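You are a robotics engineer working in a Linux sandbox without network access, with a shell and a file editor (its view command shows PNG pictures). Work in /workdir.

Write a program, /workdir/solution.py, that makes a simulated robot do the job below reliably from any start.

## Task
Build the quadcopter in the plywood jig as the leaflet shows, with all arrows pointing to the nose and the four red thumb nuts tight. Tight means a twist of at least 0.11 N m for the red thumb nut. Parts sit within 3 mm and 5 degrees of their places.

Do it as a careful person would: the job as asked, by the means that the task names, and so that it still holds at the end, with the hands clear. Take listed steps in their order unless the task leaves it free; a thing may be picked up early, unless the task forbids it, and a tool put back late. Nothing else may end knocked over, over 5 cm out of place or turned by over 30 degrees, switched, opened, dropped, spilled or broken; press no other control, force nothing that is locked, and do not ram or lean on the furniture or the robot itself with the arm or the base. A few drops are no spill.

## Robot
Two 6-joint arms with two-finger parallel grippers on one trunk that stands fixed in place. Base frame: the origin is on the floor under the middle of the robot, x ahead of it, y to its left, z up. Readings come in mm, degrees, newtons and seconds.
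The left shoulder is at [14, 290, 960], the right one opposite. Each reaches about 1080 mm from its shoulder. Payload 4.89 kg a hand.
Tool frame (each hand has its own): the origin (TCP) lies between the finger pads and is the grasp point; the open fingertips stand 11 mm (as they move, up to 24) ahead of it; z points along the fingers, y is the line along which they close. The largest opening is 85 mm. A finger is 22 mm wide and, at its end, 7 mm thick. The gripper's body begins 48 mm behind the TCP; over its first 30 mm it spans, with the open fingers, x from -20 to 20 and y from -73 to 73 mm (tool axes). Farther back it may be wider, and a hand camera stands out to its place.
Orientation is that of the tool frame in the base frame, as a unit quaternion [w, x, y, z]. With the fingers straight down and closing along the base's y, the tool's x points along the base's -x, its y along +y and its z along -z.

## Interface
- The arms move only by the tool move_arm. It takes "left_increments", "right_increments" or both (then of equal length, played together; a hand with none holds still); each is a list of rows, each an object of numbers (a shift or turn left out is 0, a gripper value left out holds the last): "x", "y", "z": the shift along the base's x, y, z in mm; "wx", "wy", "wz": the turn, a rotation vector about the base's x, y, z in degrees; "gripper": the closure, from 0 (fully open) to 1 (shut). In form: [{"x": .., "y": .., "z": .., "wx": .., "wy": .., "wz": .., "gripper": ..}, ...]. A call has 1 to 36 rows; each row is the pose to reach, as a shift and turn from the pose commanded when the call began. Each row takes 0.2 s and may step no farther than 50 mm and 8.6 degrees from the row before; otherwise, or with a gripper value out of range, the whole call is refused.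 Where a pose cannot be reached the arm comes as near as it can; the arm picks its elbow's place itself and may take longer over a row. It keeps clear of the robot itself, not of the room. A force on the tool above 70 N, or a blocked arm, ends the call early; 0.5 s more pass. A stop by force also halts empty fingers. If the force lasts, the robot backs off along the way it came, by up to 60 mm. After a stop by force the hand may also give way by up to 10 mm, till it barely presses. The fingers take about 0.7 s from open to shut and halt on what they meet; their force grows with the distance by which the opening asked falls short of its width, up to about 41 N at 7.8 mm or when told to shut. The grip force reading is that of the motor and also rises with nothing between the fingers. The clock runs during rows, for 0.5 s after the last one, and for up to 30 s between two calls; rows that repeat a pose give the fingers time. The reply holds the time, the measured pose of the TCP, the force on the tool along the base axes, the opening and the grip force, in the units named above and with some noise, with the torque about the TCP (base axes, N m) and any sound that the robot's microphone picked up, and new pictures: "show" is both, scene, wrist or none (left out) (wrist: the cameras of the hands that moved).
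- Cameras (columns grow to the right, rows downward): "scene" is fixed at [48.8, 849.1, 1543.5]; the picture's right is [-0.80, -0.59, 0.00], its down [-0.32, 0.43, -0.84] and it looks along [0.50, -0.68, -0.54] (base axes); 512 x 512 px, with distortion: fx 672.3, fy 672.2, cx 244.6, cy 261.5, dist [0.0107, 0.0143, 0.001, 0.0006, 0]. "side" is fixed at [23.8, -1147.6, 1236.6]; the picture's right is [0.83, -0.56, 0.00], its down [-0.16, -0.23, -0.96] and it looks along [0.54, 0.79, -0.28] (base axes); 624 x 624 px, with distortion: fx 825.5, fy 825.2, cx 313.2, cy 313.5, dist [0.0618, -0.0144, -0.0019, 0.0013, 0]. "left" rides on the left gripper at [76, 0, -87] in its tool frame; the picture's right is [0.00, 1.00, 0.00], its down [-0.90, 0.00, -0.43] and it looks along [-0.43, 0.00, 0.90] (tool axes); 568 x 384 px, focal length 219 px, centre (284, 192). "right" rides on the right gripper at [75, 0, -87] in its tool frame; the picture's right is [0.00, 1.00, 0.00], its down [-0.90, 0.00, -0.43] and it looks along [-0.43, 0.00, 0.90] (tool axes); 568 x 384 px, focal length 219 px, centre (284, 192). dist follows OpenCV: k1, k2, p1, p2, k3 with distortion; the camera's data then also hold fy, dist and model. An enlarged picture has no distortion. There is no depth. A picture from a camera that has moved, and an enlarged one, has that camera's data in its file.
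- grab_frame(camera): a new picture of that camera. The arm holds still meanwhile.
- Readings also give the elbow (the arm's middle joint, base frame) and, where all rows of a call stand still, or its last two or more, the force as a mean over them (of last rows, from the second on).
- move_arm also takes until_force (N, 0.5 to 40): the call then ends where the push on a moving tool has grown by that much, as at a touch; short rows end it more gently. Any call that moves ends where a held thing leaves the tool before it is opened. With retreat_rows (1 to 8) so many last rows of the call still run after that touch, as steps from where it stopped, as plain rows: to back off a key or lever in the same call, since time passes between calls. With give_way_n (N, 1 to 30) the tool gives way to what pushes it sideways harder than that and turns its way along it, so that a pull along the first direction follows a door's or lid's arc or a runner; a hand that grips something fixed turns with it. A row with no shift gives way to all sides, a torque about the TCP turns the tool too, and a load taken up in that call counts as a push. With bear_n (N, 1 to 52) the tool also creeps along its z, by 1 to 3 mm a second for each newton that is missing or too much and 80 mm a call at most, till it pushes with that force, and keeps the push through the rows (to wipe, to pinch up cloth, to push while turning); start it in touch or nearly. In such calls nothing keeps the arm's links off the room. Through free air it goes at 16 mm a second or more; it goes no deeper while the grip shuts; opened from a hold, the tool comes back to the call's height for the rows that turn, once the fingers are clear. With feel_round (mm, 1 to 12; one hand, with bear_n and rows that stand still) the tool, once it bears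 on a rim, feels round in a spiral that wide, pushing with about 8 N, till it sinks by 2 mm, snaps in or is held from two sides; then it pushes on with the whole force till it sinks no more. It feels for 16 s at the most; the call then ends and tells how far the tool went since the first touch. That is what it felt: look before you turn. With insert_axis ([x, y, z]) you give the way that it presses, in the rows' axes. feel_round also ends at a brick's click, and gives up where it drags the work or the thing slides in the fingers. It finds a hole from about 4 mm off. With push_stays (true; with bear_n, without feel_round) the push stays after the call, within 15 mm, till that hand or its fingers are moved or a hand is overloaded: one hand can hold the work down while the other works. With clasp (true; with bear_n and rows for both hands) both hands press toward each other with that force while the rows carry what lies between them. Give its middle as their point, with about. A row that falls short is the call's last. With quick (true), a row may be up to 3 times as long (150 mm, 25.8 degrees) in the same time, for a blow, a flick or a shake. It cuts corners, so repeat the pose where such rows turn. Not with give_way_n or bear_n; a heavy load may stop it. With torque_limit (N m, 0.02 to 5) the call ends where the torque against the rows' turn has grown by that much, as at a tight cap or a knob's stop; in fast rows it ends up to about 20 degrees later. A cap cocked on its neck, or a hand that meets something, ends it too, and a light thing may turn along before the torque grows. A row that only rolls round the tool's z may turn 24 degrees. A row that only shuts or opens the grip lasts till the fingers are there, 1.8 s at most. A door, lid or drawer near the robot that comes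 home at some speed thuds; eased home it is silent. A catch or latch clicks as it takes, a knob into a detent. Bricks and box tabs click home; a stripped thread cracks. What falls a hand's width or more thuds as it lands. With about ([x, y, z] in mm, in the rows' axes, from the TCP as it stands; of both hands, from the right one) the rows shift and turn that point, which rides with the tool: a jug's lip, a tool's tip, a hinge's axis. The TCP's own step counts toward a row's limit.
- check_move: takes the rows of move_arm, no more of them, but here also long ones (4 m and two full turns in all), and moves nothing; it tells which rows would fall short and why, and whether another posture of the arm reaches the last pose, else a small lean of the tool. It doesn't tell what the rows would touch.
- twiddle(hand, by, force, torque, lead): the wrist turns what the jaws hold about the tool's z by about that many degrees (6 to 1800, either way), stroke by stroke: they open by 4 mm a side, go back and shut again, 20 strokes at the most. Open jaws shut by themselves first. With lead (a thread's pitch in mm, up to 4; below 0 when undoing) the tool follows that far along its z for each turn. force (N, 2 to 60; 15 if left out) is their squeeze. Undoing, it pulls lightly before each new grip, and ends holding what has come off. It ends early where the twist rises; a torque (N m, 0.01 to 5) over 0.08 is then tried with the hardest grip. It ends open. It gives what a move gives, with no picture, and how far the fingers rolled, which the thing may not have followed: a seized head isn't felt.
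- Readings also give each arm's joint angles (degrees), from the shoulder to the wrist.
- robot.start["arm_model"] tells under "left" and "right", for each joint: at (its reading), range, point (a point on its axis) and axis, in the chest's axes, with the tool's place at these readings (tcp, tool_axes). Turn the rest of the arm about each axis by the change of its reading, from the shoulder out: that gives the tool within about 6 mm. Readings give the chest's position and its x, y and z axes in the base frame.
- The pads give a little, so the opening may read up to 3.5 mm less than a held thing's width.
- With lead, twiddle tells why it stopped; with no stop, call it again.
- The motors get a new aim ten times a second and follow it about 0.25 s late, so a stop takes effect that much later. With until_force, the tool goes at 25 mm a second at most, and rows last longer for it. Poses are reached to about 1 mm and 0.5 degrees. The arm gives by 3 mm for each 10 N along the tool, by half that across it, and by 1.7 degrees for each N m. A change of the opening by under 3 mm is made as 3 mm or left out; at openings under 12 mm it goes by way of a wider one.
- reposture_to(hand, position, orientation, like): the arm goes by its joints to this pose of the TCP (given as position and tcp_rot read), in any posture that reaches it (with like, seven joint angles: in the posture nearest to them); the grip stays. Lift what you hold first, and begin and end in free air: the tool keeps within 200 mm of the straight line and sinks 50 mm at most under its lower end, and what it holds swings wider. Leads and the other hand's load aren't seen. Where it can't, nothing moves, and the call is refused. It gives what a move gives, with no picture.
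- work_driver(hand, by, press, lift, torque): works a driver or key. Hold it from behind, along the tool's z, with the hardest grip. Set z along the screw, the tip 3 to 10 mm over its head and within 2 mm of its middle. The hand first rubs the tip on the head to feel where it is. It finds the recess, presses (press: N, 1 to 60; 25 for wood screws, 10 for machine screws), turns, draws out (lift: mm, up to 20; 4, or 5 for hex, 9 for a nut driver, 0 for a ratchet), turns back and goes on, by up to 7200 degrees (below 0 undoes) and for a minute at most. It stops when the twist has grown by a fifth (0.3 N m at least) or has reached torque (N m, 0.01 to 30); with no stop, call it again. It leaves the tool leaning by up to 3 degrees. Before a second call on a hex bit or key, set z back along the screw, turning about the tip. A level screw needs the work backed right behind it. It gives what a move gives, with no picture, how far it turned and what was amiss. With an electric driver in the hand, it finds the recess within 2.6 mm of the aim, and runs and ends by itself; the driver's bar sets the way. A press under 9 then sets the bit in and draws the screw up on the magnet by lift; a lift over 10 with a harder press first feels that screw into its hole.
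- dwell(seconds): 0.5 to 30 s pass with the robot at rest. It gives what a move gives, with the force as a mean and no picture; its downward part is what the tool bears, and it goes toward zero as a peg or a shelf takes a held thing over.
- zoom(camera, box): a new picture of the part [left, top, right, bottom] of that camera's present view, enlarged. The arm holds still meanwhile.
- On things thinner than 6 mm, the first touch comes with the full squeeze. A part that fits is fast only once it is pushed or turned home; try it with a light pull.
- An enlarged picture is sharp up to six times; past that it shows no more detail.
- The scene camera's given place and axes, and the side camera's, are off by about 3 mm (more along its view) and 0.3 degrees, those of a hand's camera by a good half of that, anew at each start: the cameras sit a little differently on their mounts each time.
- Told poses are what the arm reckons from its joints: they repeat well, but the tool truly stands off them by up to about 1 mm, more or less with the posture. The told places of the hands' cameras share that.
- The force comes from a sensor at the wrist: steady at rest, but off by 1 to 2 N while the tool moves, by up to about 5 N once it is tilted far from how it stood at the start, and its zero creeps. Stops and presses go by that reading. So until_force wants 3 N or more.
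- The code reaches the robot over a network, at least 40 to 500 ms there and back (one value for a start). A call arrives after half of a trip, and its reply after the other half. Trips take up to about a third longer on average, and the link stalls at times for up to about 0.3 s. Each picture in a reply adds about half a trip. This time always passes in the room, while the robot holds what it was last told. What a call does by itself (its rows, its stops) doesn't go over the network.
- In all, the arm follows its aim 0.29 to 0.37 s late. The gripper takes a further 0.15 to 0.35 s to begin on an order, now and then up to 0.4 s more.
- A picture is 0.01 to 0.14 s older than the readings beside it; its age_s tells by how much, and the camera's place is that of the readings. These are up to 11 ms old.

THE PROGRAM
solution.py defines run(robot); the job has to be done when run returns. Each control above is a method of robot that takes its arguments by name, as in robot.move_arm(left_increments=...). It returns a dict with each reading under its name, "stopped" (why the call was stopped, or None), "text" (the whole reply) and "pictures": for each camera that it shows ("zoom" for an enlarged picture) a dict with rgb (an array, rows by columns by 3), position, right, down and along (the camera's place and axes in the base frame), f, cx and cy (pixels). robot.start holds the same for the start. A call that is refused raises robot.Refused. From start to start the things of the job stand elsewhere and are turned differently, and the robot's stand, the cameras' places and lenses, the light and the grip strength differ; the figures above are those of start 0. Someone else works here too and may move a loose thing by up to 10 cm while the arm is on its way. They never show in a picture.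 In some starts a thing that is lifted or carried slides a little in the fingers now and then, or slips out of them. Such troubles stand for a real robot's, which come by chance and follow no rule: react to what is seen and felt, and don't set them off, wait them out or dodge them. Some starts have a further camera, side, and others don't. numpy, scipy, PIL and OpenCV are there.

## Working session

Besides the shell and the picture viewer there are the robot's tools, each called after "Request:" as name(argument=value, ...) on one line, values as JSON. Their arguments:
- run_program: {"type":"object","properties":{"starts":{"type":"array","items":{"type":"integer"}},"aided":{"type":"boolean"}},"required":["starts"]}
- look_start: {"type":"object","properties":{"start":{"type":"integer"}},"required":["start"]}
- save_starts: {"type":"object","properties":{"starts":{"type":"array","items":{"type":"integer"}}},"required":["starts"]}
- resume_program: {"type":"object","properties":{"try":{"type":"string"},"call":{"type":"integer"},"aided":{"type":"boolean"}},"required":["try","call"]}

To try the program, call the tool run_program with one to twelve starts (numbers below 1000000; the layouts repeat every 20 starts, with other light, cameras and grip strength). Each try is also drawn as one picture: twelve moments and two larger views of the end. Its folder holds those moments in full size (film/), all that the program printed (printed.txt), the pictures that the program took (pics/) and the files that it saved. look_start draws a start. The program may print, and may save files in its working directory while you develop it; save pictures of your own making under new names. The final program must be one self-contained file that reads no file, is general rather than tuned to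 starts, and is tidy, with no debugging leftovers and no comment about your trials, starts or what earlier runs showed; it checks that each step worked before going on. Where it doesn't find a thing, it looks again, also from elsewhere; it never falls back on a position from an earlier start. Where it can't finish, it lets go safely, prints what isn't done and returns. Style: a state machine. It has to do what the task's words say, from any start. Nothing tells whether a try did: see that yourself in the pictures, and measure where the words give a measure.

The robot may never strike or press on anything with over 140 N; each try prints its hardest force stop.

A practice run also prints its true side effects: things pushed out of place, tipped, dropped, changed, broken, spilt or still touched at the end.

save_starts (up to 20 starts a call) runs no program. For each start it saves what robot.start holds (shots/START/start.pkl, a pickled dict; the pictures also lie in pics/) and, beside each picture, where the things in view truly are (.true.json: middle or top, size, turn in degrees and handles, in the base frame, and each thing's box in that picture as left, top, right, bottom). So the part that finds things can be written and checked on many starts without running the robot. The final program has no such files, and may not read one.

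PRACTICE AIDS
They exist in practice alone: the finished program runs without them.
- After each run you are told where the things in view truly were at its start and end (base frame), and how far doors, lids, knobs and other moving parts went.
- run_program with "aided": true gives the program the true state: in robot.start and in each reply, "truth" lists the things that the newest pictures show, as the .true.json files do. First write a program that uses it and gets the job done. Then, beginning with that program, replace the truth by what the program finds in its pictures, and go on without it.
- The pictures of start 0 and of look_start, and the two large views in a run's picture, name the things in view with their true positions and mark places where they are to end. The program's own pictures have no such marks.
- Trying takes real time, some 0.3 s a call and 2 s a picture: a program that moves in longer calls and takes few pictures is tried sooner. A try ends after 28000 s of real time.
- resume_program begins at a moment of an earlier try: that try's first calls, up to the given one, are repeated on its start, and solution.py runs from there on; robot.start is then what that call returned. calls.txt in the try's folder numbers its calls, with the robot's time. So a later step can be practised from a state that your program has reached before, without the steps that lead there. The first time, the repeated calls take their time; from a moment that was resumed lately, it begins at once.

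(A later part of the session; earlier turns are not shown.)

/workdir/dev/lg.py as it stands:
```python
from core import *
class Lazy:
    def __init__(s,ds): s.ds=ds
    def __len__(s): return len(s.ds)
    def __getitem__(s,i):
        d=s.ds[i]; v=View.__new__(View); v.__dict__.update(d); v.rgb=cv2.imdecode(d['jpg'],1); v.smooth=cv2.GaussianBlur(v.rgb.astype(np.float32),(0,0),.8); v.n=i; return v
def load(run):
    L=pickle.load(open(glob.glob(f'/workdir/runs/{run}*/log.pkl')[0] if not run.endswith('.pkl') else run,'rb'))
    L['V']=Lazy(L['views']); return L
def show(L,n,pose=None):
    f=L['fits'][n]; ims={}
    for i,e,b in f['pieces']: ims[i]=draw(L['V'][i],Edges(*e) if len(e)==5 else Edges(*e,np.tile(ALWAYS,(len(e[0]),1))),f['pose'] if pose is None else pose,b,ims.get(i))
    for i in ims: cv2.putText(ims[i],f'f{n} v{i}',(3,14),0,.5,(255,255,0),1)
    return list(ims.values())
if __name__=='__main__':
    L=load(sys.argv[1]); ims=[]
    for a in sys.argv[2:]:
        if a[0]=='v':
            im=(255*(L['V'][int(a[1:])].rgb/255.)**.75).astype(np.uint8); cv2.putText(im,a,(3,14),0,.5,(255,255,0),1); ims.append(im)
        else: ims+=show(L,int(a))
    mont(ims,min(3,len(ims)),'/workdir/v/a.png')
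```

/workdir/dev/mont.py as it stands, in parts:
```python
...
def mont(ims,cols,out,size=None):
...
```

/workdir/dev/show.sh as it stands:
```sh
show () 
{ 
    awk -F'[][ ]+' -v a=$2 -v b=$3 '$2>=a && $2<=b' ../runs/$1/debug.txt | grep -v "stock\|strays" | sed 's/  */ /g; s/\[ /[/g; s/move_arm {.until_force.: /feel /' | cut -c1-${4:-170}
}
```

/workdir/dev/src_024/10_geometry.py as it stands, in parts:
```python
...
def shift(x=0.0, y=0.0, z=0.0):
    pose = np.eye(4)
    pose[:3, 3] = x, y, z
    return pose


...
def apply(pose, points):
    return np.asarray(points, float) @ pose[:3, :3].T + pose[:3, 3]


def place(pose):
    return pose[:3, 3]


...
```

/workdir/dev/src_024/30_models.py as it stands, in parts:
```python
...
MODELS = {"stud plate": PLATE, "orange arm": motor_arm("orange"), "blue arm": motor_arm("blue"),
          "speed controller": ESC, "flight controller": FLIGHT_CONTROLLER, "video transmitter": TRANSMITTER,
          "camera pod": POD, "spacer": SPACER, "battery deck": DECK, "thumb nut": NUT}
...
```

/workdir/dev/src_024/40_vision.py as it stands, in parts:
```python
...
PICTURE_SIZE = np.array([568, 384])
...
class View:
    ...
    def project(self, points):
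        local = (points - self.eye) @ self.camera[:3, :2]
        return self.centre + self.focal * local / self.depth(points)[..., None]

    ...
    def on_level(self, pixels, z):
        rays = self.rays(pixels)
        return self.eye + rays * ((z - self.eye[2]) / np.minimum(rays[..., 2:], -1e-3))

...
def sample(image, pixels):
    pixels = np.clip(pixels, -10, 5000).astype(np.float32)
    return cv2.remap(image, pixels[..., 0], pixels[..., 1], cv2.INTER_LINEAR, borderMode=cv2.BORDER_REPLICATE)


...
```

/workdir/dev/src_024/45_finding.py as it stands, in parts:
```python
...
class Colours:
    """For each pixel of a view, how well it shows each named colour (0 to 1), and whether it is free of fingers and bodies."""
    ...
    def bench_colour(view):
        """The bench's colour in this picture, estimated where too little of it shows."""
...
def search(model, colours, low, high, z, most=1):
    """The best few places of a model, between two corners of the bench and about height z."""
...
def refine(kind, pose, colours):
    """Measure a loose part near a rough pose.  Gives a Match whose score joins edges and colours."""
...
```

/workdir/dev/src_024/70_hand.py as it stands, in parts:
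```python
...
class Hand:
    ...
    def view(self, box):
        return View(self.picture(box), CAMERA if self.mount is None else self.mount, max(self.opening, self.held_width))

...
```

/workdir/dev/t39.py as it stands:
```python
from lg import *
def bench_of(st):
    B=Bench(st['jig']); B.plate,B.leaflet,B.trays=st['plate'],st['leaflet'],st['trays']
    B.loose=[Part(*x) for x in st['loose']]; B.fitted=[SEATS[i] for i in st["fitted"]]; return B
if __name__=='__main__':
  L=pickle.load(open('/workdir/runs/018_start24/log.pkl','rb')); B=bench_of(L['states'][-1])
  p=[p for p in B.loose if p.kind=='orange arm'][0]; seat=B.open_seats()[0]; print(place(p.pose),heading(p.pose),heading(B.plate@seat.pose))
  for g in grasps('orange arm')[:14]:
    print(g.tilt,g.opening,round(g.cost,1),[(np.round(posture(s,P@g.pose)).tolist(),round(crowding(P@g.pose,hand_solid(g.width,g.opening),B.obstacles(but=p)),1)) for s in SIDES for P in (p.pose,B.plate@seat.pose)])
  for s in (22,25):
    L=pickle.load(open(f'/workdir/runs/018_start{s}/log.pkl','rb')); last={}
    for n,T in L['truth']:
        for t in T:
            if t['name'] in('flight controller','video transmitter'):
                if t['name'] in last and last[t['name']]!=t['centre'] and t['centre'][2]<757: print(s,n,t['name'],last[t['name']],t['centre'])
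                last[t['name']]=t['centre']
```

```bash
cd /workdir/dev; . ./show.sh; show 024_start1032 413 463 230 | head -90
```

```text
[413 972] fit#146 measure_work v[171] sup 0.71 n 369 d [-0.27 0.31 0.03 0. -0. -0.23] at [834.67 -20.1 759.55] 
[413 972] fit#147 check v[171] sup 0.85 n 48 d [-0.08 -0.04 0.34 0.45 -0.48 0. ] at [866.82 11.62 768.46] 
[413 972] judge
[413 972] == battery deck to [0. 0. 38.5] right tilt 0 open 60 cost 0.2 score 0.90 [-80. 333. 3.]
[415 978] fit#148 refine v[172] sup 0.93 n 0 d [-0.23 0.53 0.35 -0.36 0.27 0.03] at [912.22 -353.39 753.08] 
[417 981] fit#149 approach v[172, 173] sup 0.91 n 878 d [-0.06 0.02 0.1 0.13 -0.14 -0.01] at [912.16 -353.38 753.18] 
[417 981] fit#150 approach v[173] sup 0.94 n 421 d [-0.03 0.01 0.03 0.02 -0.01 -0.01] at [912.13 -353.36 753.21] 
[417 981] grasp
[418 986] feel 5} pos [913.4, -353.2, 770.2] F [-0.3, -0.2, 1.5] T [0.04, 0.0, -0.02] w 60.5 | 18
[419 989] shut 46.0 for 46
[419 989] width 46.0
[419 989] lift
[421 991] fit#151 measure_held v[174] sup 0.97 n 261 d [-0.1 -0.04 0.2 -0.01 0.1 -0.04] at [912.13 -353.36 782.66] 
[421 991] align
[422 996] INJECT battery deck hand [846.2 -159.6 851.04]
[422 996] recover
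[422 996] search_fallen
[431 1010] identify 0.89 at [-15. 175. -4.] lean 0 err [-0.8 -0. -0.2] true tilt 0
[431 1010] judge
[431 1010] == battery deck to [0. 0. 38.5] right tilt 10 open 60 cost 8.4 score 0.89 [-15. 175. -4.] Grip(yaw=0, x=0.0, width=46, tips=(1.5,), cost=0.0, deeper=6) lean 0>0 tool 10>10
[433 1016] fit#152 refine v[180] sup 0.92 n 0 d [0.1 -0.26 -0.16 -0.17 0.03 -0.03] at [848.27 -195.27 745.14] 
[435 1018] fit#153 approach v[180, 181] sup 0.82 n 818 d [-0.27 0.29 0.33 0.26 -0.12 -0.03] at [848. -194.98 745.47] 
[435 1018] fit#154 approach v[181] sup 0.93 n 361 d [-0.23 0.08 0.02 -0.07 0.04 0.07] at [847.77 -194.9 745.49] 
[435 1018] grasp
[436 1022] feel 5} pos [850.7, -194.7, 774.2] F [-0.9, -0.1, 1.9] T [-0.02, -0.09, -0.01] w 60.5 | stopped in row 15 18
[437 1025] width 60.5
[437 1025] search_fallen
[446 1040] identify 0.90 at [-15. 175. -4.] lean 0 err [-0.6 -0.2 -0.4] true tilt 0
[446 1040] judge
[446 1040] == battery deck to [0. 0. 38.5] right tilt 20 open 60 cost 22.5 score 0.90 [-15. 175. -4.] Grip(yaw=0, x=0.0, width=46, tips=(1.5,), cost=0.0, deeper=6) lean 0>0 tool 20>20
[448 1045] fit#155 refine v[187] sup 0.94 n 0 d [-0.21 -0.02 -0.03 0.03 0.07 0.02] at [848.15 -195.18 745.09] 
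[450 1047] fit#156 approach v[187, 188] sup 0.88 n 785 d [-0.01 0.11 0.23 -0.08 0.15 -0.03] at [848.14 -195.06 745.31] 
[450 1047] fit#157 approach v[188] sup 0.91 n 326 d [-0.06 0.1 -0.03 -0.02 -0.07 0.05] at [848.08 -194.96 745.28] 
[450 1047] grasp
[451 1052] feel 5} pos [852.3, -194.2, 775.0] F [-1.0, 0.1, 1.6] T [-0.03, -0.16, 0.02] w 60.5 | stopped in row 14 18
[452 1054] width 60.5
[452 1054] search_fallen
[461 1068] identify 0.90 at [-15. 175. -4.] lean 0 err [-0.8 -0. -0.2] true tilt 0
[461 1068] judge
[461 1068] == battery deck to [0. 0. 38.5] right tilt 10 open 53 cost 15.8 score 0.90 [-15. 175. -4.] Grip(yaw=0, x=0.0, width=46, tips=(1.5,), cost=0.0, deeper=6) lean 0>0 tool 10>10
[463 1074] fit#158 refine v[194] sup 0.91 n 0 d [-0.02 -0.01 -0.29 0.08 0.28 0.02] at [848.14 -195.05 745.03] 
```

```bash
cd /workdir/dev; . ./show.sh; show 024_start1025 669 718 230 | head -80
```

```text
[669 1385] identify 0.83 at [49. 40. 23.] lean 89 err [1.3 -0.4 -0.5] true tilt 90
[669 1385] judge
[669 1385] == spacer to spot [15. 90. 0.] right tilt 45 open 26 cost 8.6 score 0.83 [49. 40. 23.] Pinch(point=(0, 0, 26), axis='y', width=12, deeper=2.0) lean 91>0 tool 46>45
[670 1401] grasp
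[671 1405] feel 5} pos [722.1, -24.7, 795.9] F [2.1, -1.5, 1.0] T [0.02, 0.25, 0.31] w 25.9 | 15
[672 1406] shut 11.3 for 12
[672 1406] width 11.3
[672 1406] lift
[673 1408] put_down
[675 1422] feel 4} pos [781.4, -77.6, 787.8] F [-0.4, -0.7, -0.9] T [0.17, -0.02, -0.08] w 11.3 | stopped in row 29 30
[675 1422] release
[677 1425] search_fallen
[686 1441] identify 0.88 at [15. 90. 15.] lean 0 err [1. 0.1 0.3] true tilt 0
[686 1441] == spacer to [32. 32. 8.5] right tilt 0 open 19 cost 6.3 score 0.88 [15. 90. 15.] Grip(yaw=0, x=0.0, width=12, tips=(9, 16, 21), cost=0.0, deeper=0.0) lean 0>0 tool 0>0
[688 1445] fit#188 refine v[307] sup 0.90 n 0 d [-0.1 -0.59 -0.01 0. 0. -0.06] at [771.87 -60.54 752.29] 
[690 1447] fit#189 approach v[307, 308] sup 0.87 n 111 d [0.53 0.26 -1.73 -0. -0. 0.04] at [772.4 -60.27 750.56] 
[690 1447] fit#190 approach v[308] sup 1.00 n 60 d [0.02 0.03 0. -0.02 -0.03 0. ] at [772.41 -60.24 750.56] 
[690 1447] grasp
[691 1450] feel 5} pos [771.4, -60.3, 797.2] F [-0.6, 0.2, 1.4] T [-0.04, -0.02, -0.01] w 19.2 | stopped in row 11 14
[692 1452] width 19.2
[692 1452] search_fallen
[701 1464] identify 0.91 at [15. 90. 15.] lean 0 err [1.1 -0.1 0.3] true tilt 0
[701 1464] judge
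[701 1464] == spacer to [32. 32. 8.5] left tilt 0 open 26 cost 9.8 score 0.91 [15. 90. 15.] Grip(yaw=0, x=0.0, width=12, tips=(9, 16, 21), cost=0.0, deeper=0.0) lean 0>0 tool 0>0
[704 1477] fit#191 refine v[314] sup 0.98 n 0 d [-1.61 0.91 -0.02 -0. -0. -0.3 ] at [770.46 -59.17 752.28] 
[706 1479] fit#192 approach v[314, 315] sup 0.99 n 111 d [0.27 -0.15 -1.11 -0. -0. -0.03] at [770.73 -59.32 751.17] 
[706 1479] fit#193 approach v[315] sup 0.98 n 60 d [0.01 -0.01 -0. -0.03 -0.02 0. ] at [770.74 -59.33 751.17] 
[706 1479] grasp
[707 1482] feel 5} pos [770.7, -59.8, 794.2] F [0.6, 0.2, 0.7] T [-0.02, 0.06, -0.01] w 25.9 | stopped in row 11 14
[708 1484] width 25.9
[708 1484] search_fallen
[717 1497] identify 0.91 at [16. 89. 15.] lean 0 err [-0. 0.7 0.3] true tilt 0
[717 1497] judge
[717 1497] == spacer to [32. 32. 8.5] left tilt 0 open 19 cost 12.3 score 0.91 [16. 89. 15.] Grip(yaw=0, x=0.0, width=12, tips=(9, 16, 21), cost=0.0, deeper=0.0) lean 0>0 tool 0>0
```

```bash
cd /workdir/dev; cat mont.py | head -40; cat t61.py | head -40; grep -n "FURNITURE" -A12 ../src/30_models.py | head -60
```

```text
import sys,pickle,numpy as np
from PIL import Image
def mont(ims,cols,out,size=None):
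    if size: 
        ims=[np.array(Image.fromarray(i).resize((int(i.shape[1]*size/i.shape[0]),size),Image.LANCZOS)) for i in ims]
    H=max(i.shape[0] for i in ims);W=max(i.shape[1] for i in ims)
    rows=(len(ims)+cols-1)//cols
    M=np.zeros((rows*H,cols*W,3),np.uint8)
    for k,i in enumerate(ims):
        if i.ndim==2: i=np.dstack([i]*3)
        M[k//cols*H:k//cols*H+i.shape[0],k%cols*W:k%cols*W+i.shape[1]]=i
    Image.fromarray(M).save(out)
if __name__=='__main__':
    L=pickle.load(open(sys.argv[1],'rb'))
    names=sys.argv[2].split(',')
    ims=[l['pic']['rgb'] for l in L if l['name'] in names]
    print([i.shape for i in ims])
    mont(ims,int(sys.argv[3]),sys.argv[4])
# show strays results:  t61.py RUN:call ...
from t39 import *
def paint(view,kind,pose,col=(0,255,0),im=None):
    im=(255*(view.rgb/255.)**.75).astype(np.uint8) if im is None else im
    for l in MODELS[kind].lumps:
        h=cv2.convexHull((view.project(apply(pose,l.corners))*16).astype(np.int32)); cv2.polylines(im,[h],True,col,1,cv2.LINE_AA,4)
    return im
_L={}
def case(a):
    run,call=a.split(':'); run=run if '_' in run else '021_start'+run
    if run not in _L: _L.clear(); _L[run]=load(run)
    L=_L[run]; s=min(L['strays'],key=lambda s:abs(s['call']-int(call))); return s,[L['V'][i] for i in s['views']],bench_of(s['state']),L
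if __name__=='__main__':
    ims=[]
    for a in sys.argv[1:]:
        s,V,B,L=case(a); print(a,s['call'],s['kind'],[round(x[0],2) for x in s['found']],len(V))
        for v in V[:3]:
            im=paint(v,s['kind'],s['found'][0][1]) if s['found'] else (255*(v.rgb/255.)**.75).astype(np.uint8)
            cv2.putText(im,f'{a} v{v.n}',(3,14),0,.5,(255,255,0),1); ims.append(im)
    mont(ims,3,'/workdir/v/a.png')
206:FURNITURE = [block(-350, 205, -700, 455, -60, -BOARD_THICKNESS), block(-600, -345, -700, 700, -60, 600),
207-             block(-345, -100, -700, -385, -60, 110)]
208-
209-# ---------------------------------------------------------------- the leaflet's steps
210-
211-
212-class Seat:
213-    """Where a part belongs, in the stud plate's frame, and how far above that it meets what guides it."""
214-
215-    def __init__(self, kind, x, y, z, guide_top, yaw=0.0):
216-        self.kind, self.pose, self.rise = kind, level_pose(x, y, z, yaw), guide_top - z
217-
218-
```

```bash
cd /workdir/dev; export OMP_NUM_THREADS=1; python t61.py 024_start1032:431 024_start1025:701
```

```text
024_start1032:431 431 battery deck [0.89, 0.89] 3
024_start1025:701 701 spacer [0.91] 3
```

View /workdir/v/a.png

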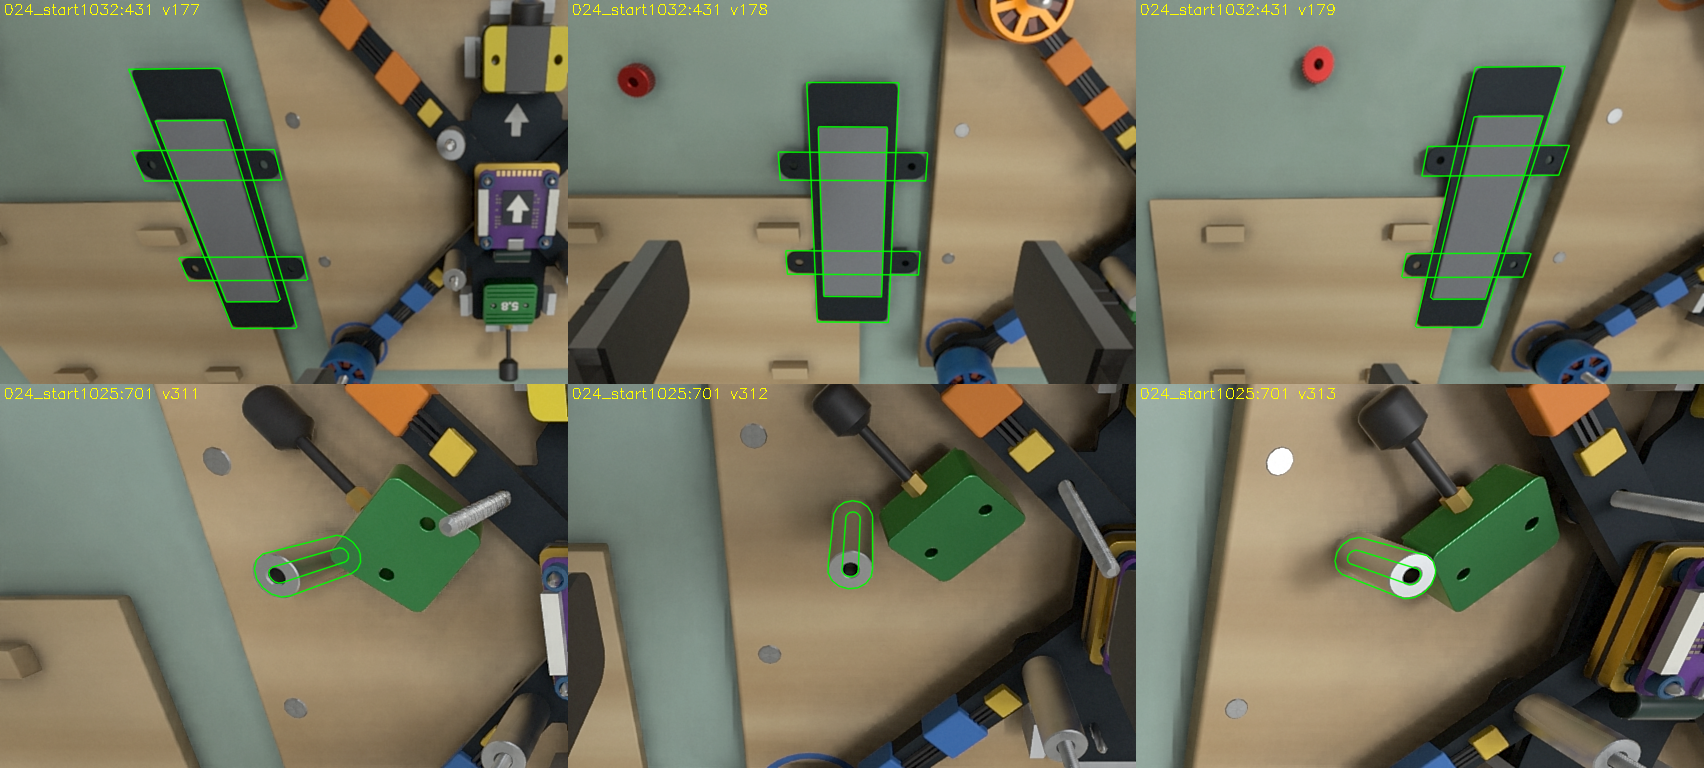

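```bash
cd /workdir/dev; . ./show.sh; show 024_start1032 759 800 200 | grep -v "stock\|fit#.*measure_work" | head -40;  show 024_start1032 800 935 200 | grep "identify\|==\|give_up\|stock" | head -20; grep -n "Someone\|moved" ../runs/024_start1032/*.txt | head
```

```text
[759 2120] fit#231 check v[317] sup 0.85 n 66 d [-0.01 0.1 -1.89 -0.48 0.15 -0. ] at [802.41 -52.4 797.79] 
[759 2120] judge
[759 2120] == thumb nut to spot [-15. 90. 0.] right tilt -47 open 29.5 cost 23.6 score 0.75 [-261. 199. -5.]
[761 2139] fit#232 refine v[318] sup 0.90 n 0 d [-1.82 -0.39 -0.03 -0. -0. -0.47] at [1094.44 -218.6 741.47] 
[763 2141] fit#233 approach v[318, 319] sup 0.42 n 132 d [0.33 0.16 -0.29 0. 0. 0. ] at [1094.76 -218.44 741.18] 
[763 2141] fit#234 approach v[319] sup 0.00 n 66 d [0. 0. 0. 0. -0. 0.] at [1094.76 -218.44 741.18] 
[763 2141] == thumb nut to spot [15. 90. 0.] right tilt 47 open 29.5 cost 26.7 score 0.75 [-259. 199. -5.]
[767 2167] fit#235 refine v[320] sup 0.00 n 0 d [0. 0. 0. 0. 0. 0.] at [1094.44 -218.6 741.47] 
[767 2167] search_nearby
[771 2178] search_fallen
[778 2190] identify 0.60 at [-296. 252. -5.] lean 88 err [-0.3 -2.1 1.1] true tilt 0
[778 2190] search_again
[800 2231] search_again
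[846 2329] identify 0.51 at [54. 30. 10.] lean 119 err [-3.4 0.7 1. ] true tilt 90
[868 2378] give_up the thumb nut cannot be taken
[926 2526] identify 0.55 at [52. 31. 8.] lean 94 err [-1. -0.9 -0.6] true tilt 90
[935 2556] give_up the thumb nut cannot be taken
```

```bash
cd /workdir/dev; export OMP_NUM_THREADS=1; python - <<'P'
from t39 import *
L=load('024_start1032')
ims=[]
for i in (318,319,320,321,322,323,324,325,326):
    v=L['V'][i]; im=(255*(v.rgb/255.)**.75).astype(np.uint8); cv2.putText(im,f'v{i} c{L["views"][i]["call"]}',(3,14),0,.5,(255,255,0),1); ims.append(im)
    print(i,place(v.tool).round(), v.tool[:3,2].round(2))
mont(ims,3,'/workdir/v/a.png')
for n,T in L['truth']:
    if 755<n<780:
        print(n,[(t['centre'],t['tilt']) for t in T if 'nut' in t['name'] and t['centre'][0]>1000])
P
sed -n 760,768p ../runs/024_start1032/calls.txt | cut -c1-200
```

```text
318 [1086. -224.  851.] [ 0.64  0.36 -0.68]
319 [1084. -225.  793.] [ 0.64  0.36 -0.68]
320 [1031. -254.  850.] [ 0.64  0.36 -0.68]
321 [ 980. -219.  993.] [ 0.42  0.   -0.91]
322 [ 980. -219.  994.] [ 0.42  0.   -0.91]
323 [ 980. -219.  995.] [ 0.42  0.   -0.91]
324 [ 980. -219.  995.] [ 0.42  0.   -0.91]
325 [1046. -269.  854.] [ 0.42  0.   -0.91]
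326 [1085. -380.  866.] [ 0.57 -0.   -0.82]
756 [([1098.0, -217.0, 746.0], 0)]
757 [([1098.0, -217.0, 746.0], 0)]
758 [([1098.0, -217.0, 746.0], 0)]
759 [([1098.0, -217.0, 746.0], 0)]
760 [([1098.0, -217.0, 746.0], 0)]
761 [([1098.0, -217.0, 746.0], 0)]
762 [([1132.0, -269.0, 746.0], 1)]
763 [([1132.0, -269.0, 746.0], 0)]
764 [([1132.0, -269.0, 746.0], 0)]
765 [([1132.0, -269.0, 746.0], 0)]
766 [([1132.0, -269.0, 746.0], 0)]
767 [([1132.0, -269.0, 746.0], 0)]
768 [([1132.0, -269.0, 746.0], 0)]
769 [([1132.0, -269.0, 746.0], 0)]
770 [([1132.0, -269.0, 746.0], 0)]
771 [([1132.0, -269.0, 746.0], 0)]
772 [([1132.0, -269.0, 746.0], 0)]
773 [([1132.0, -269.0, 746.0], 0)]
774 [([1132.0, -269.0, 746.0], 0)]
775 [([1132.0, -269.0, 746.0], 0)]
776 [([1132.0, -269.0, 746.0], 0)]
777 [([1132.0, -269.0, 746.0], 0)]
778 [([1132.0, -269.0, 746.0], 0)]
779 [([1132.0, -269.0, 746.0], 0)]
760 2138.6 s move_arm
761 2138.9 s zoom
762 2141.2 s move_arm
763 2141.5 s zoom
764 2156.6 s move_arm
765 2163.8 s move_arm
766 2166.8 s move_arm
767 2167.1 s zoom
768 2176.5 s move_arm
```

View /workdir/v/a.png

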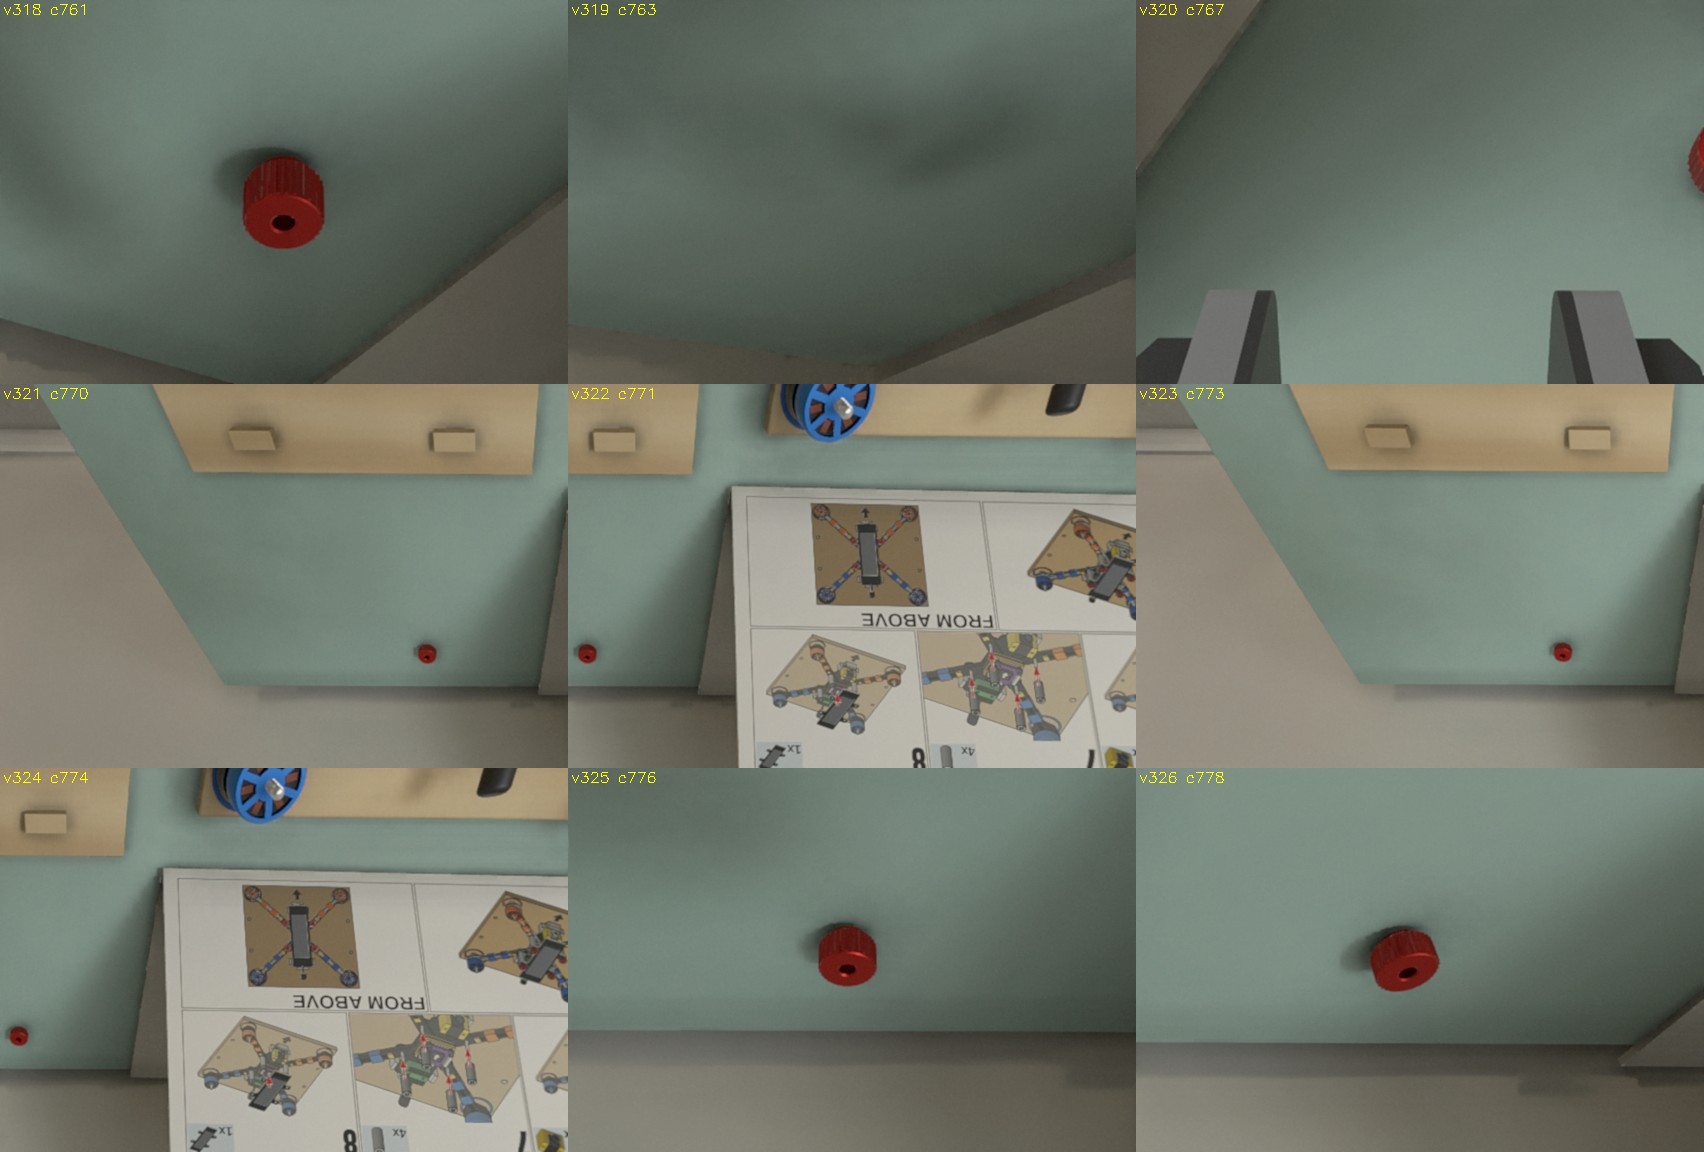

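```bash
cd /workdir/dev; . ./show.sh; grep -E "^\[(76[7-9]|77[0-9]|78[0-9]|79[0-9]|80[0-9]) " ../runs/024_start1032/debug.txt | cut -c1-260 | head -30; cat ../src/45_finding.py | sed -n 1,110p
```

```text
[767 2167]     fit#235 refine v[320] sup 0.00 n 0 d [0. 0. 0. 0. 0. 0.] at [1094.44 -218.6   741.47] 
[767 2167] search_nearby
[771 2178]     stock: missing {'thumb nut': 1} weak [] v [321, 322]
[771 2178] search_fallen
[774 2181]     strays thumb nut v [323, 324] 2s 0.57 at [-293.  250.   -2.] lean 88 err [-3.4 -0.5  4.6] true tilt 0 | 0.46 at [-268.  245.   29.] lean 105 err [-28.9   4.7  34.8] true tilt 0 | 0.26 at [-252.  241.   48.] lean 82 err [-45.3   8.6  54.3] true t
[778 2190]     strays thumb nut v [325, 326] 1s 0.60 at [-296.  252.   -6.] lean 88 err [-0.3 -2.1  0.1] true tilt 0 | 0.50 at [-293.  252.   -4.] lean 76 err [-3.5 -2.   2.7] true tilt 0 | 0.31 at [-289.  253.   -1.] lean 115 err [-7.8 -3.6  5.6] true tilt 0
[778 2190]     identify 0.60 at [-296.  252.   -5.] lean 88 err [-0.3 -2.1  1.1] true tilt 0
[778 2190] search_again
[781 2202]     stock: missing {} weak [('thumb nut', 0.5, [-297.0, 251.0, -7.0]), ('thumb nut', 0.39, [52.0, 33.0, 6.0])] v [327, 328]
[784 2206]     stock: missing {} weak [('thumb nut', 0.5, [-297.0, 251.0, -7.0]), ('thumb nut', 0.39, [52.0, 33.0, 6.0])] v [329, 330]
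[787 2209]     stock: missing {} weak [('thumb nut', 0.39, [52.0, 33.0, 6.0])] v [331, 332]
[791 2220]     stock: missing {} weak [('thumb nut', 0.52, [10.0, 83.0, 6.0])] v [333, 334]
[794 2224]     stock: missing {} weak [('thumb nut', 0.52, [10.0, 83.0, 6.0])] v [335, 336]
[797 2228]     stock: missing {} weak [('thumb nut', 0.4, [10.0, 83.0, 6.0])] v [337, 338]
[800 2231]     stock: missing {} weak [] v [339, 340]
[800 2231] search_again
[803 2251]     stock: missing {} weak [('thumb nut', 0.5, [-297.0, 251.0, -7.0]), ('thumb nut', 0.5, [10.0, 38.0, 6.0])] v [341, 342]
[806 2255]     stock: missing {} weak [('thumb nut', 0.53, [23.0, 73.0, 6.0]), ('thumb nut', 0.5, [-297.0, 251.0, -7.0])] v [343, 344]
[809 2258]     stock: missing {} weak [('thumb nut', 0.53, [23.0, 73.0, 6.0]), ('thumb nut', 0.5, [-297.0, 251.0, -7.0])] v [345, 346]
# ---------------------------------------------------------------- finding things by their colours

BENCH_TINT = np.array([0.865, 1.0, 0.915])
# A colour's hue, that hue's tolerance and its least strength, with the bench as grey.
HUES = {"red": (0, 17, 0.7), "yellow": (-74, 15, 0.6), "gold": (-68, 16, 0.55), "green": (-142, 25, 0.5),
        "blue": (127, 22, 0.4), "purple": (55, 22, 0.35), "wood": (-38, 20, 0.22)}
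UNSEEN = 0.3
BOARD_LEVEL = 752.0  # first guess at the height of the jig's board

Match = namedtuple("Match", "score pose")


def ramp(values, zero, one):
    return np.clip((values - zero) / (one - zero), 0, 1).astype(np.float32)


def casts(red, blue):
    """Colour differences from the bench as pink against green, and warm against cool."""
    return 0.68 * red + 0.73 * blue, 0.73 * red - 0.68 * blue


class Colours:
    """For each pixel of a view, how well it shows each named colour (0 to 1), and whether it is free of fingers and bodies."""

    def __init__(self, view, bodies=()):
        self.view = view
        logs = np.log((view.smooth + 4) / self.bench_colour(view))
        self.red, self.blue = logs[..., 0] - logs[..., 1], logs[..., 2] - logs[..., 1]
        self.light = logs.max(2)
        self.maps = {}
        rows, columns = np.mgrid[2:view.rgb.shape[0]:4, 2:view.rgb.shape[1]:4]
        far = view.eye + 900 * view.rays(np.c_[columns.ravel(), rows.ravel()])
        free = ~hidden(view.eye, far, [*view.fingers, *bodies]).reshape(rows.shape)
        self.free = cv2.resize(free.astype(np.float32), view.rgb.shape[1::-1])

    @staticmethod
    def bench_colour(view):
        """The bench's colour in this picture, estimated where too little of it shows."""
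        pixels = view.smooth[::5, ::5].reshape(-1, 3) + 4
        bright = pixels[pixels[:, 1] > 0.5 * np.percentile(pixels[:, 1], 85)]
        pink, warm = casts(*np.log(bright / bright[:, 1:2] / BENCH_TINT).T[::2])
        likely = (np.abs(pink) < 0.12) & (np.abs(warm) < 0.17)
        if likely.sum() < 0.06 * len(pixels):
            return BENCH_TINT * np.median(bright[:, 1])
        return np.median(bright[likely & (pink < np.percentile(pink[likely], 8) + 0.06)], axis=0)

    def __getitem__(self, name):
        if name not in self.maps:
            self.maps[name] = 1 - self[name[1:]] if name.startswith("-") else self.classify(name)
        return self.maps[name]

    def classify(self, name):
        strength = np.hypot(self.red, self.blue)
        if name == "black":
            return ramp(self.light, -0.5, -0.85)
        if name == "pit":
            width = 2 * int(4 * self.view.focal / (self.view.eye[2] - BOARD_LEVEL)) + 1
            disc = cv2.getStructuringElement(cv2.MORPH_ELLIPSE, (width, width))
            depth = cv2.morphologyEx(self.light.astype(np.float32), cv2.MORPH_BLACKHAT, disc)
            return ramp(cv2.dilate(depth, np.ones((width // 3, width // 3))), 0.15, 0.5)
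        lit = ramp(self.light, -1.35, -1.1)
        if name == "orange":
            return ramp(self.red, 0.5, 0.65) * ramp(self.blue / np.maximum(self.red, 0.1), -0.45, -0.65) * lit
        if name in HUES:
            hue, tolerance, least = HUES[name]
            off_hue = np.abs(wrap(np.degrees(np.arctan2(self.blue, self.red)) - hue))
            shade = ramp(strength, 0.9, 0.65) * self["-black"] if name == "wood" else lit * self["-orange"]
            return ramp(off_hue, 1.5 * tolerance, 0.8 * tolerance) * ramp(strength, 0.7 * least, 1.1 * least) * shade
        pink, warm = casts(self.red, self.blue)
        neutral = ramp(np.hypot(pink - 0.16, 0.45 * (warm - 0.07)), 0.13, 0.075)  # sun and shade change the warmth
        if name == "white":
            return neutral * ramp(self.light, -0.25, 0.05)
        return neutral * self["-black"] * (ramp(self.light, 0.35, 0.1) if name == "grey" else 1)


def plan_view(colours, name, xs, ys, z):
    """How well each cell of a level grid at height z shows a colour, in the given views."""
    points = np.stack(np.meshgrid(xs, ys, [z], indexing="ij"), -1)[:, :, 0]
    total, weight = np.full(points.shape[:2], 1e-3 * UNSEEN, np.float32), np.full(points.shape[:2], 1e-3, np.float32)
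    for shades in colours:
        view = shades.view
        pixels = view.project(points)
        seen = sample(shades.free, pixels) * view.contains(pixels)
        blur = 0.35 * (xs[1] - xs[0]) * view.focal / max(view.eye[2] - z, 50)
        total += seen * sample(cv2.GaussianBlur(shades[name], (0, 0), blur), pixels)
        weight += seen
    return total / weight


def match_looks(model, colours, low, high, z, cell):
    """For each cell between two corners, the best score and heading of an upright model there."""
    middle = np.r_[np.concatenate([points for _, points in model.looks])[:, :2].mean(0), 0].round()
    looks = [(name, points - middle) for name, points in model.looks]
    radius = max(np.hypot(points[:, 0], points[:, 1]).max() for _, points in looks)
    border = int(radius / cell) + 2
    size = np.maximum(np.ceil((np.asarray(high) - low) / cell).astype(int), 1)
    xs, ys = (low[k] + cell * np.arange(-border, size[k] + border) for k in (0, 1))
    levels = {(name, level) for name, points in looks for level in points[:, 2]}
    plans = {(name, level): plan_view(colours, name, xs, ys, z + level) for name, level in levels}
    yaws = [0] if model.round else np.linspace(0, 360, int(min(4.5 * radius / cell, 180)), endpoint=False)
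    best, best_yaw = np.zeros(size, np.float32), np.zeros(size)
    for yaw in yaws:
        score = np.ones(size, np.float32)
        for name, points in looks:
            cells = np.rint(apply(turn(z=yaw), points)[:, :2] / cell).astype(int) + border
            score *= sum(plans[name, level][i:i + size[0], j:j + size[1]]
                         for (i, j), level in zip(cells, points[:, 2])) / len(points)
        best_yaw[score > best] = yaw
        best = np.maximum(best, score)
```

```bash
cd /workdir/dev; sed -n 110,190p ../src/45_finding.py; grep -n "thumb nut" -B1 -A8 ../src/30_models.py | sed -n 1,50p; head -30 t39.py
```

```text
    def pose_at(i, j):
        return level_pose(low[0] + cell * i, low[1] + cell * j, z, best_yaw[i, j]) @ shift(*-middle)

    return best ** (1 / len(looks)), pose_at, middle


def search(model, colours, low, high, z, most=1):
    """The best few places of a model, between two corners of the bench and about height z."""
    size = np.ptp(np.concatenate([points for _, points in model.looks])[:, 0])
    coarse = np.clip(size / 14, 1.0, 4.0)
    scores, pose_at, middle = match_looks(model, colours, np.asarray(low, float), high, z, coarse)
    matches = []
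    for _ in range(most):
        i, j = np.unravel_index(np.argmax(scores), scores.shape)
        if scores[i, j] < 0.35:
            break
        centre = apply(pose_at(i, j), middle)[:2]
        cv2.circle(scores, (int(j), int(i)), int(max(12, size / 5) / coarse), 0, -1)
        fine, fine_pose_at, _ = match_looks(model, colours, centre - 1.5 * coarse, centre + 1.6 * coarse, z, coarse / 2.5)
        matches.append(Match(float(fine.max()), fine_pose_at(*np.unravel_index(np.argmax(fine), fine.shape))))
    return sorted(matches, key=lambda match: -match.score)


def looks_score(model, pose, colours, bodies=()):
    """How well the views show the model's colours at this pose (0 to 1)."""
    score = 1.0
    for name, points in model.looks:
        points = apply(pose, points)
        total, count = 0.1 * UNSEEN, 0.1
        for shades in colours:
            seen = shades.view.sees(points, bodies)
            total += sample(shades[name], shades.view.project(points)[None])[0][seen].sum()
            count += seen.sum()
        score *= total / count
    return score ** (1 / len(model.looks))


def refine(kind, pose, colours):
    """Measure a loose part near a rough pose.  Gives a Match whose score joins edges and colours."""
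    model, views = MODELS[kind], [shades.view for shades in colours]
    spread = (8, 8, 8, 5, 5, 4) if kind in LONG_PARTS else (3, 3, 0.3, 0.1, 0.1, 6)
    matches = []
    for angle, lead_in in itertools.product((0, 180) if kind in NEARLY_SYMMETRIC else (0,), ((), (6, 4, 3))):
        fit = fit_edges(model.edges, pose @ turn(z=angle), views, spread, (*lead_in, 2, 1.5, 1, 0.6, 0.4))
        shown = np.any([view.sees(apply(fit.pose, model.edges.points)) for view in views], axis=0).mean()
        matches.append(Match(float(looks_score(model, fit.pose, colours) * np.sqrt(fit.support * shown)), fit.pose))
    return max(matches, key=lambda match: match.score)


def track_held(model, view, held):
    """Measure a part between the fingers, where it may have slid or swung since it lay at `held`.

    Gives a Fit in the tool frame, and whether the part has moved.
    """
    pads = apply(inverse(held), [0, 0, 15])
    edges, expected = moved(model.edges, shift(*-pads)), view.tool @ held @ shift(*pads)
    across = view.tool[:3, 1]
    ahead = unit(np.cross(across, UP))
    axes = np.c_[ahead, across, np.cross(ahead, across)]

    def fit_from(x, z, pitch, spread):
        guess = nudged(expected, np.r_[axes @ [x, 0, z], pitch * across])
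        return fit_edges(edges, guess, [view], spread, (1.5, 1, 0.6, 0.4, 0.3), expected=expected, axes=axes)

    guesses = itertools.product((0, -3, 3), (0, -3, 3, -6), (0, -6, 6, -12, 12))
    fit = max((fit_from(*guess, (1.5, 0.15, 4, 0.2, 6, 0.3)) for guess in guesses), key=lambda fit: fit.support * fit.count)
    step = np.abs(difference(fit.pose, expected).reshape(2, 3) @ axes)
    has_moved = step[0, 0] > 0.7 or step[0, 2] > 1.0 or step[1, 1] > 1.5
    if not has_moved:
        fit = fit_from(0, 0, 0, (0.6, 0.15, 0.3, 0.2, 1.0, 0.3))
    return fit._replace(pose=inverse(view.tool) @ fit.pose @ shift(*-pads)), has_moved


def measure_on_guides(model, view, seated, rise, bodies):
    """Measure a part that should lie in its seat but may have stuck higher up."""
    return max((fit_edges(model.edges, shift(z=height) @ seated, [view], (0.4, 0.4, 3, 2, 2, 1), (1.5, 1, 0.6, 0.4), bodies)
                for height in np.arange(0, rise + 3, 2.5)),
               key=lambda fit: fit.support - 0.1 * (fit.pose[2, 3] > seated[2, 3] + 2))
192-          "speed controller": ESC, "flight controller": FLIGHT_CONTROLLER, "video transmitter": TRANSMITTER,
193:          "camera pod": POD, "spacer": SPACER, "battery deck": DECK, "thumb nut": NUT}
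194-# These may lie on a tray, a ledge or a slant: their usual height over the bench.
195-LONG_PARTS = {"stud plate": 13, "orange arm": 16, "blue arm": 16, "battery deck": 14}
196-NEARLY_SYMMETRIC = {"stud plate", "flight controller", "camera pod"}
197-END_FOR_END = shift(z=SPACER_HEIGHT) @ turn(x=180)  # a spacer is the same either way up
198-
199-# The leaflet leans behind the jig.  Its origin is the middle of its foot, with x down the sheet.
200-LEAFLET = Model(
201-    joined([outline([(0, -212), (0, 212)], 0, "paper", "bench", step=6),
--
230-    [Seat("battery deck", 0, 0, DECK_LEVEL, STUD_TOP)],
231:    [Seat("thumb nut", x, y, DECK_LEVEL + DECK_THICKNESS, STUD_TOP) for x, y in STUDS]]
232-SEATS = [seat for step in STEPS for seat in step]
233-COUNTS = Counter(seat.kind for seat in SEATS)
from lg import *
def bench_of(st):
    B=Bench(st['jig']); B.plate,B.leaflet,B.trays=st['plate'],st['leaflet'],st['trays']
    B.loose=[Part(*x) for x in st['loose']]; B.fitted=[SEATS[i] for i in st["fitted"]]; return B
if __name__=='__main__':
  L=pickle.load(open('/workdir/runs/018_start24/log.pkl','rb')); B=bench_of(L['states'][-1])
  p=[p for p in B.loose if p.kind=='orange arm'][0]; seat=B.open_seats()[0]; print(place(p.pose),heading(p.pose),heading(B.plate@seat.pose))
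  for g in grasps('orange arm')[:14]:
    print(g.tilt,g.opening,round(g.cost,1),[(np.round(posture(s,P@g.pose)).tolist(),round(crowding(P@g.pose,hand_solid(g.width,g.opening),B.obstacles(but=p)),1)) for s in SIDES for P in (p.pose,B.plate@seat.pose)])
  for s in (22,25):
    L=pickle.load(open(f'/workdir/runs/018_start{s}/log.pkl','rb')); last={}
    for n,T in L['truth']:
        for t in T:
            if t['name'] in('flight controller','video transmitter'):
                if t['name'] in last and last[t['name']]!=t['centre'] and t['centre'][2]<757: print(s,n,t['name'],last[t['name']],t['centre'])
                last[t['name']]=t['centre']
```

```bash
cd /workdir/dev; export OMP_NUM_THREADS=1; cat lg.py; grep -n "^NUT" -A8 ../src/30_models.py; grep -n "^SPACER " -A8 ../src/30_models.py; cat > t80.py <<'P'
from t39 import *
L=load('024_start1032'); st=[s for s in L['states'] if s['call']<=767][-1]; B=bench_of(st)
V=[L['V'][i] for i in (321,322)]; C=[Colours(v) for v in V]
frame=list(itertools.product(*zip((0,0),PICTURE_SIZE)))
seen=np.concatenate([v.on_level(frame,B.level)[:,:2] for v in V]); print(seen.min(0),seen.max(0),B.level)
for m in search(MODELS['thumb nut'],C,seen.min(0),seen.max(0),B.level,5): print(m.score,place(m.pose))
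P=shift(1132,-269,B.level)
for name,pts in MODELS['thumb nut'].looks:
    for c in C: print(name,sample(c[name],c.view.project(apply(P,pts))[None])[0].round(1))
print(refine('thumb nut',P,C))
for c in C:
    px=c.view.project(apply(P,[[0,0,12],[5,0,12],[-5,0,12],[0,5,12],[-8,0,5],[30,0,0]])).astype(int)
    print([ (c.view.rgb[y,x].tolist(), round(float(c.light[y,x]),2),round(float(c.red[y,x]),2),round(float(c.blue[y,x]),2)) for x,y in px], c.bench_colour(c.view))
P
python t80.py
```

```text
from core import *
class Lazy:
    def __init__(s,ds): s.ds=ds
    def __len__(s): return len(s.ds)
    def __getitem__(s,i):
        d=s.ds[i]; v=View.__new__(View); v.__dict__.update(d); v.rgb=cv2.imdecode(d['jpg'],1); v.smooth=cv2.GaussianBlur(v.rgb.astype(np.float32),(0,0),.8); v.n=i; return v
def load(run):
    L=pickle.load(open(glob.glob(f'/workdir/runs/{run}*/log.pkl')[0] if not run.endswith('.pkl') else run,'rb'))
    L['V']=Lazy(L['views']); return L
def show(L,n,pose=None):
    f=L['fits'][n]; ims={}
    for i,e,b in f['pieces']: ims[i]=draw(L['V'][i],Edges(*e) if len(e)==5 else Edges(*e,np.tile(ALWAYS,(len(e[0]),1))),f['pose'] if pose is None else pose,b,ims.get(i))
    for i in ims: cv2.putText(ims[i],f'f{n} v{i}',(3,14),0,.5,(255,255,0),1)
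    return list(ims.values())
if __name__=='__main__':
    L=load(sys.argv[1]); ims=[]
    for a in sys.argv[2:]:
        if a[0]=='v':
            im=(255*(L['V'][int(a[1:])].rgb/255.)**.75).astype(np.uint8); cv2.putText(im,a,(3,14),0,.5,(255,255,0),1); ims.append(im)
        else: ims+=show(L,int(a))
    mont(ims,min(3,len(ims)),'/workdir/v/a.png')
182:NUT = Model(
183-    joined([hole(0, 0, 2.7, NUT_HEIGHT - 0.1, "red", "black"),
184-            outline(arc(0, 0, 7.8), NUT_HEIGHT - 0.5, "red", "ground black", 8.2, step=1)]),
185-    [column(0, 0, 8, 0, NUT_HEIGHT)],
186-    [("red", ring_spots(0, 5.2, NUT_HEIGHT)), ("-red", ring_spots(0, 15, NUT_HEIGHT / 2)),
187-     ("pit", spots((0,), (0,), NUT_HEIGHT))],
188-    [rod("red", (0, 0, 3), (0, 0, NUT_HEIGHT), 7.9), rod("red", (0, 0, 0), (0, 0, 3), 5),
189-     rod("pit", (0, 0, -0.1), (0, 0, NUT_HEIGHT + 0.1), 2.6)], round=True)
190-
173:SPACER = Model(
174-    joined([hole(0, 0, 2.26, SPACER_HEIGHT, "white", "black"),
175-            outline(arc(0, 0, 5.95), SPACER_HEIGHT, "grey", "grey", step=1),
176-            outline(arc(0, 0, 5.95), 0.1, "grey", "grey", step=1, slants=WALL_IN_VIEW)]),
177-    [column(0, 0, 6, 0, SPACER_HEIGHT)],
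178-    [("steel", ring_spots(0, 4.3, SPACER_HEIGHT)), ("pit", spots((0,), (0,), SPACER_HEIGHT)),
179-     ("-steel", ring_spots(0, 11, SPACER_HEIGHT)), ("-black", ring_spots(0, 11, SPACER_HEIGHT))],
180-    [rod("steel", (0, 0, 0), (0, 0, SPACER_HEIGHT), 6), rod("pit", (0, 0, -0.1), (0, 0, SPACER_HEIGHT + 0.1), 2.2)], round=True)
181-
[ 941.87 -804.32] [1322.06  378.66] 739.2373564660962
0.9985082745552063 [1131.38 -269.11  739.24]
0.7198206782341003 [1122.41 -266.97  739.24]
0.6843214631080627 [1180.09  -31.95  739.24]
0.6788232922554016 [1179.67  141.54  739.24]
0.6251664757728577 [1130.53   76.59  739.24]
red [1. 1. 1. 1. 1. 1. 1. 1. 1. 1.]
red [1. 1. 1. 1. 1. 1. 1. 1. 1. 1.]
-red [1. 1. 1. 1. 1. 1. 1. 1. 1. 1.]
-red [1. 1. 1. 1. 1. 1. 1. 1. 1. 1.]
pit [1. 1.]
pit [1. 1.]
Match(score=0.7305053527746631, pose=array([[   1.  ,    0.01,   -0.  , 1132.37],
       [  -0.01,    1.  ,    0.  , -270.14],
       [   0.  ,   -0.  ,    1.  ,  739.24],
       [   0.  ,    0.  ,    0.  ,    1.  ]]))
[([28, 0, 0], -0.71, 2.31, 0.06), ([81, 13, 9], -0.06, 1.59, -0.1), ([88, 13, 9], 0.02, 1.79, -0.1), ([86, 13, 11], -0.03, 1.7, -0.07), ([56, 38, 34], -0.39, 0.49, 0.0), ([80, 94, 85], -0.05, -0.01, 0.01)] [ 89.71 105.    93.63]
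[([37, 0, 0], -0.69, 2.03, -0.04), ([80, 14, 10], -0.17, 1.51, -0.1), ([88, 12, 10], -0.1, 1.84, -0.09), ([86, 12, 9], -0.13, 1.77, -0.12), ([53, 34, 30], -0.53, 0.53, -0.01), ([77, 93, 83], -0.2, -0.01, -0.01)] [100.38 118.37 107.13]
```

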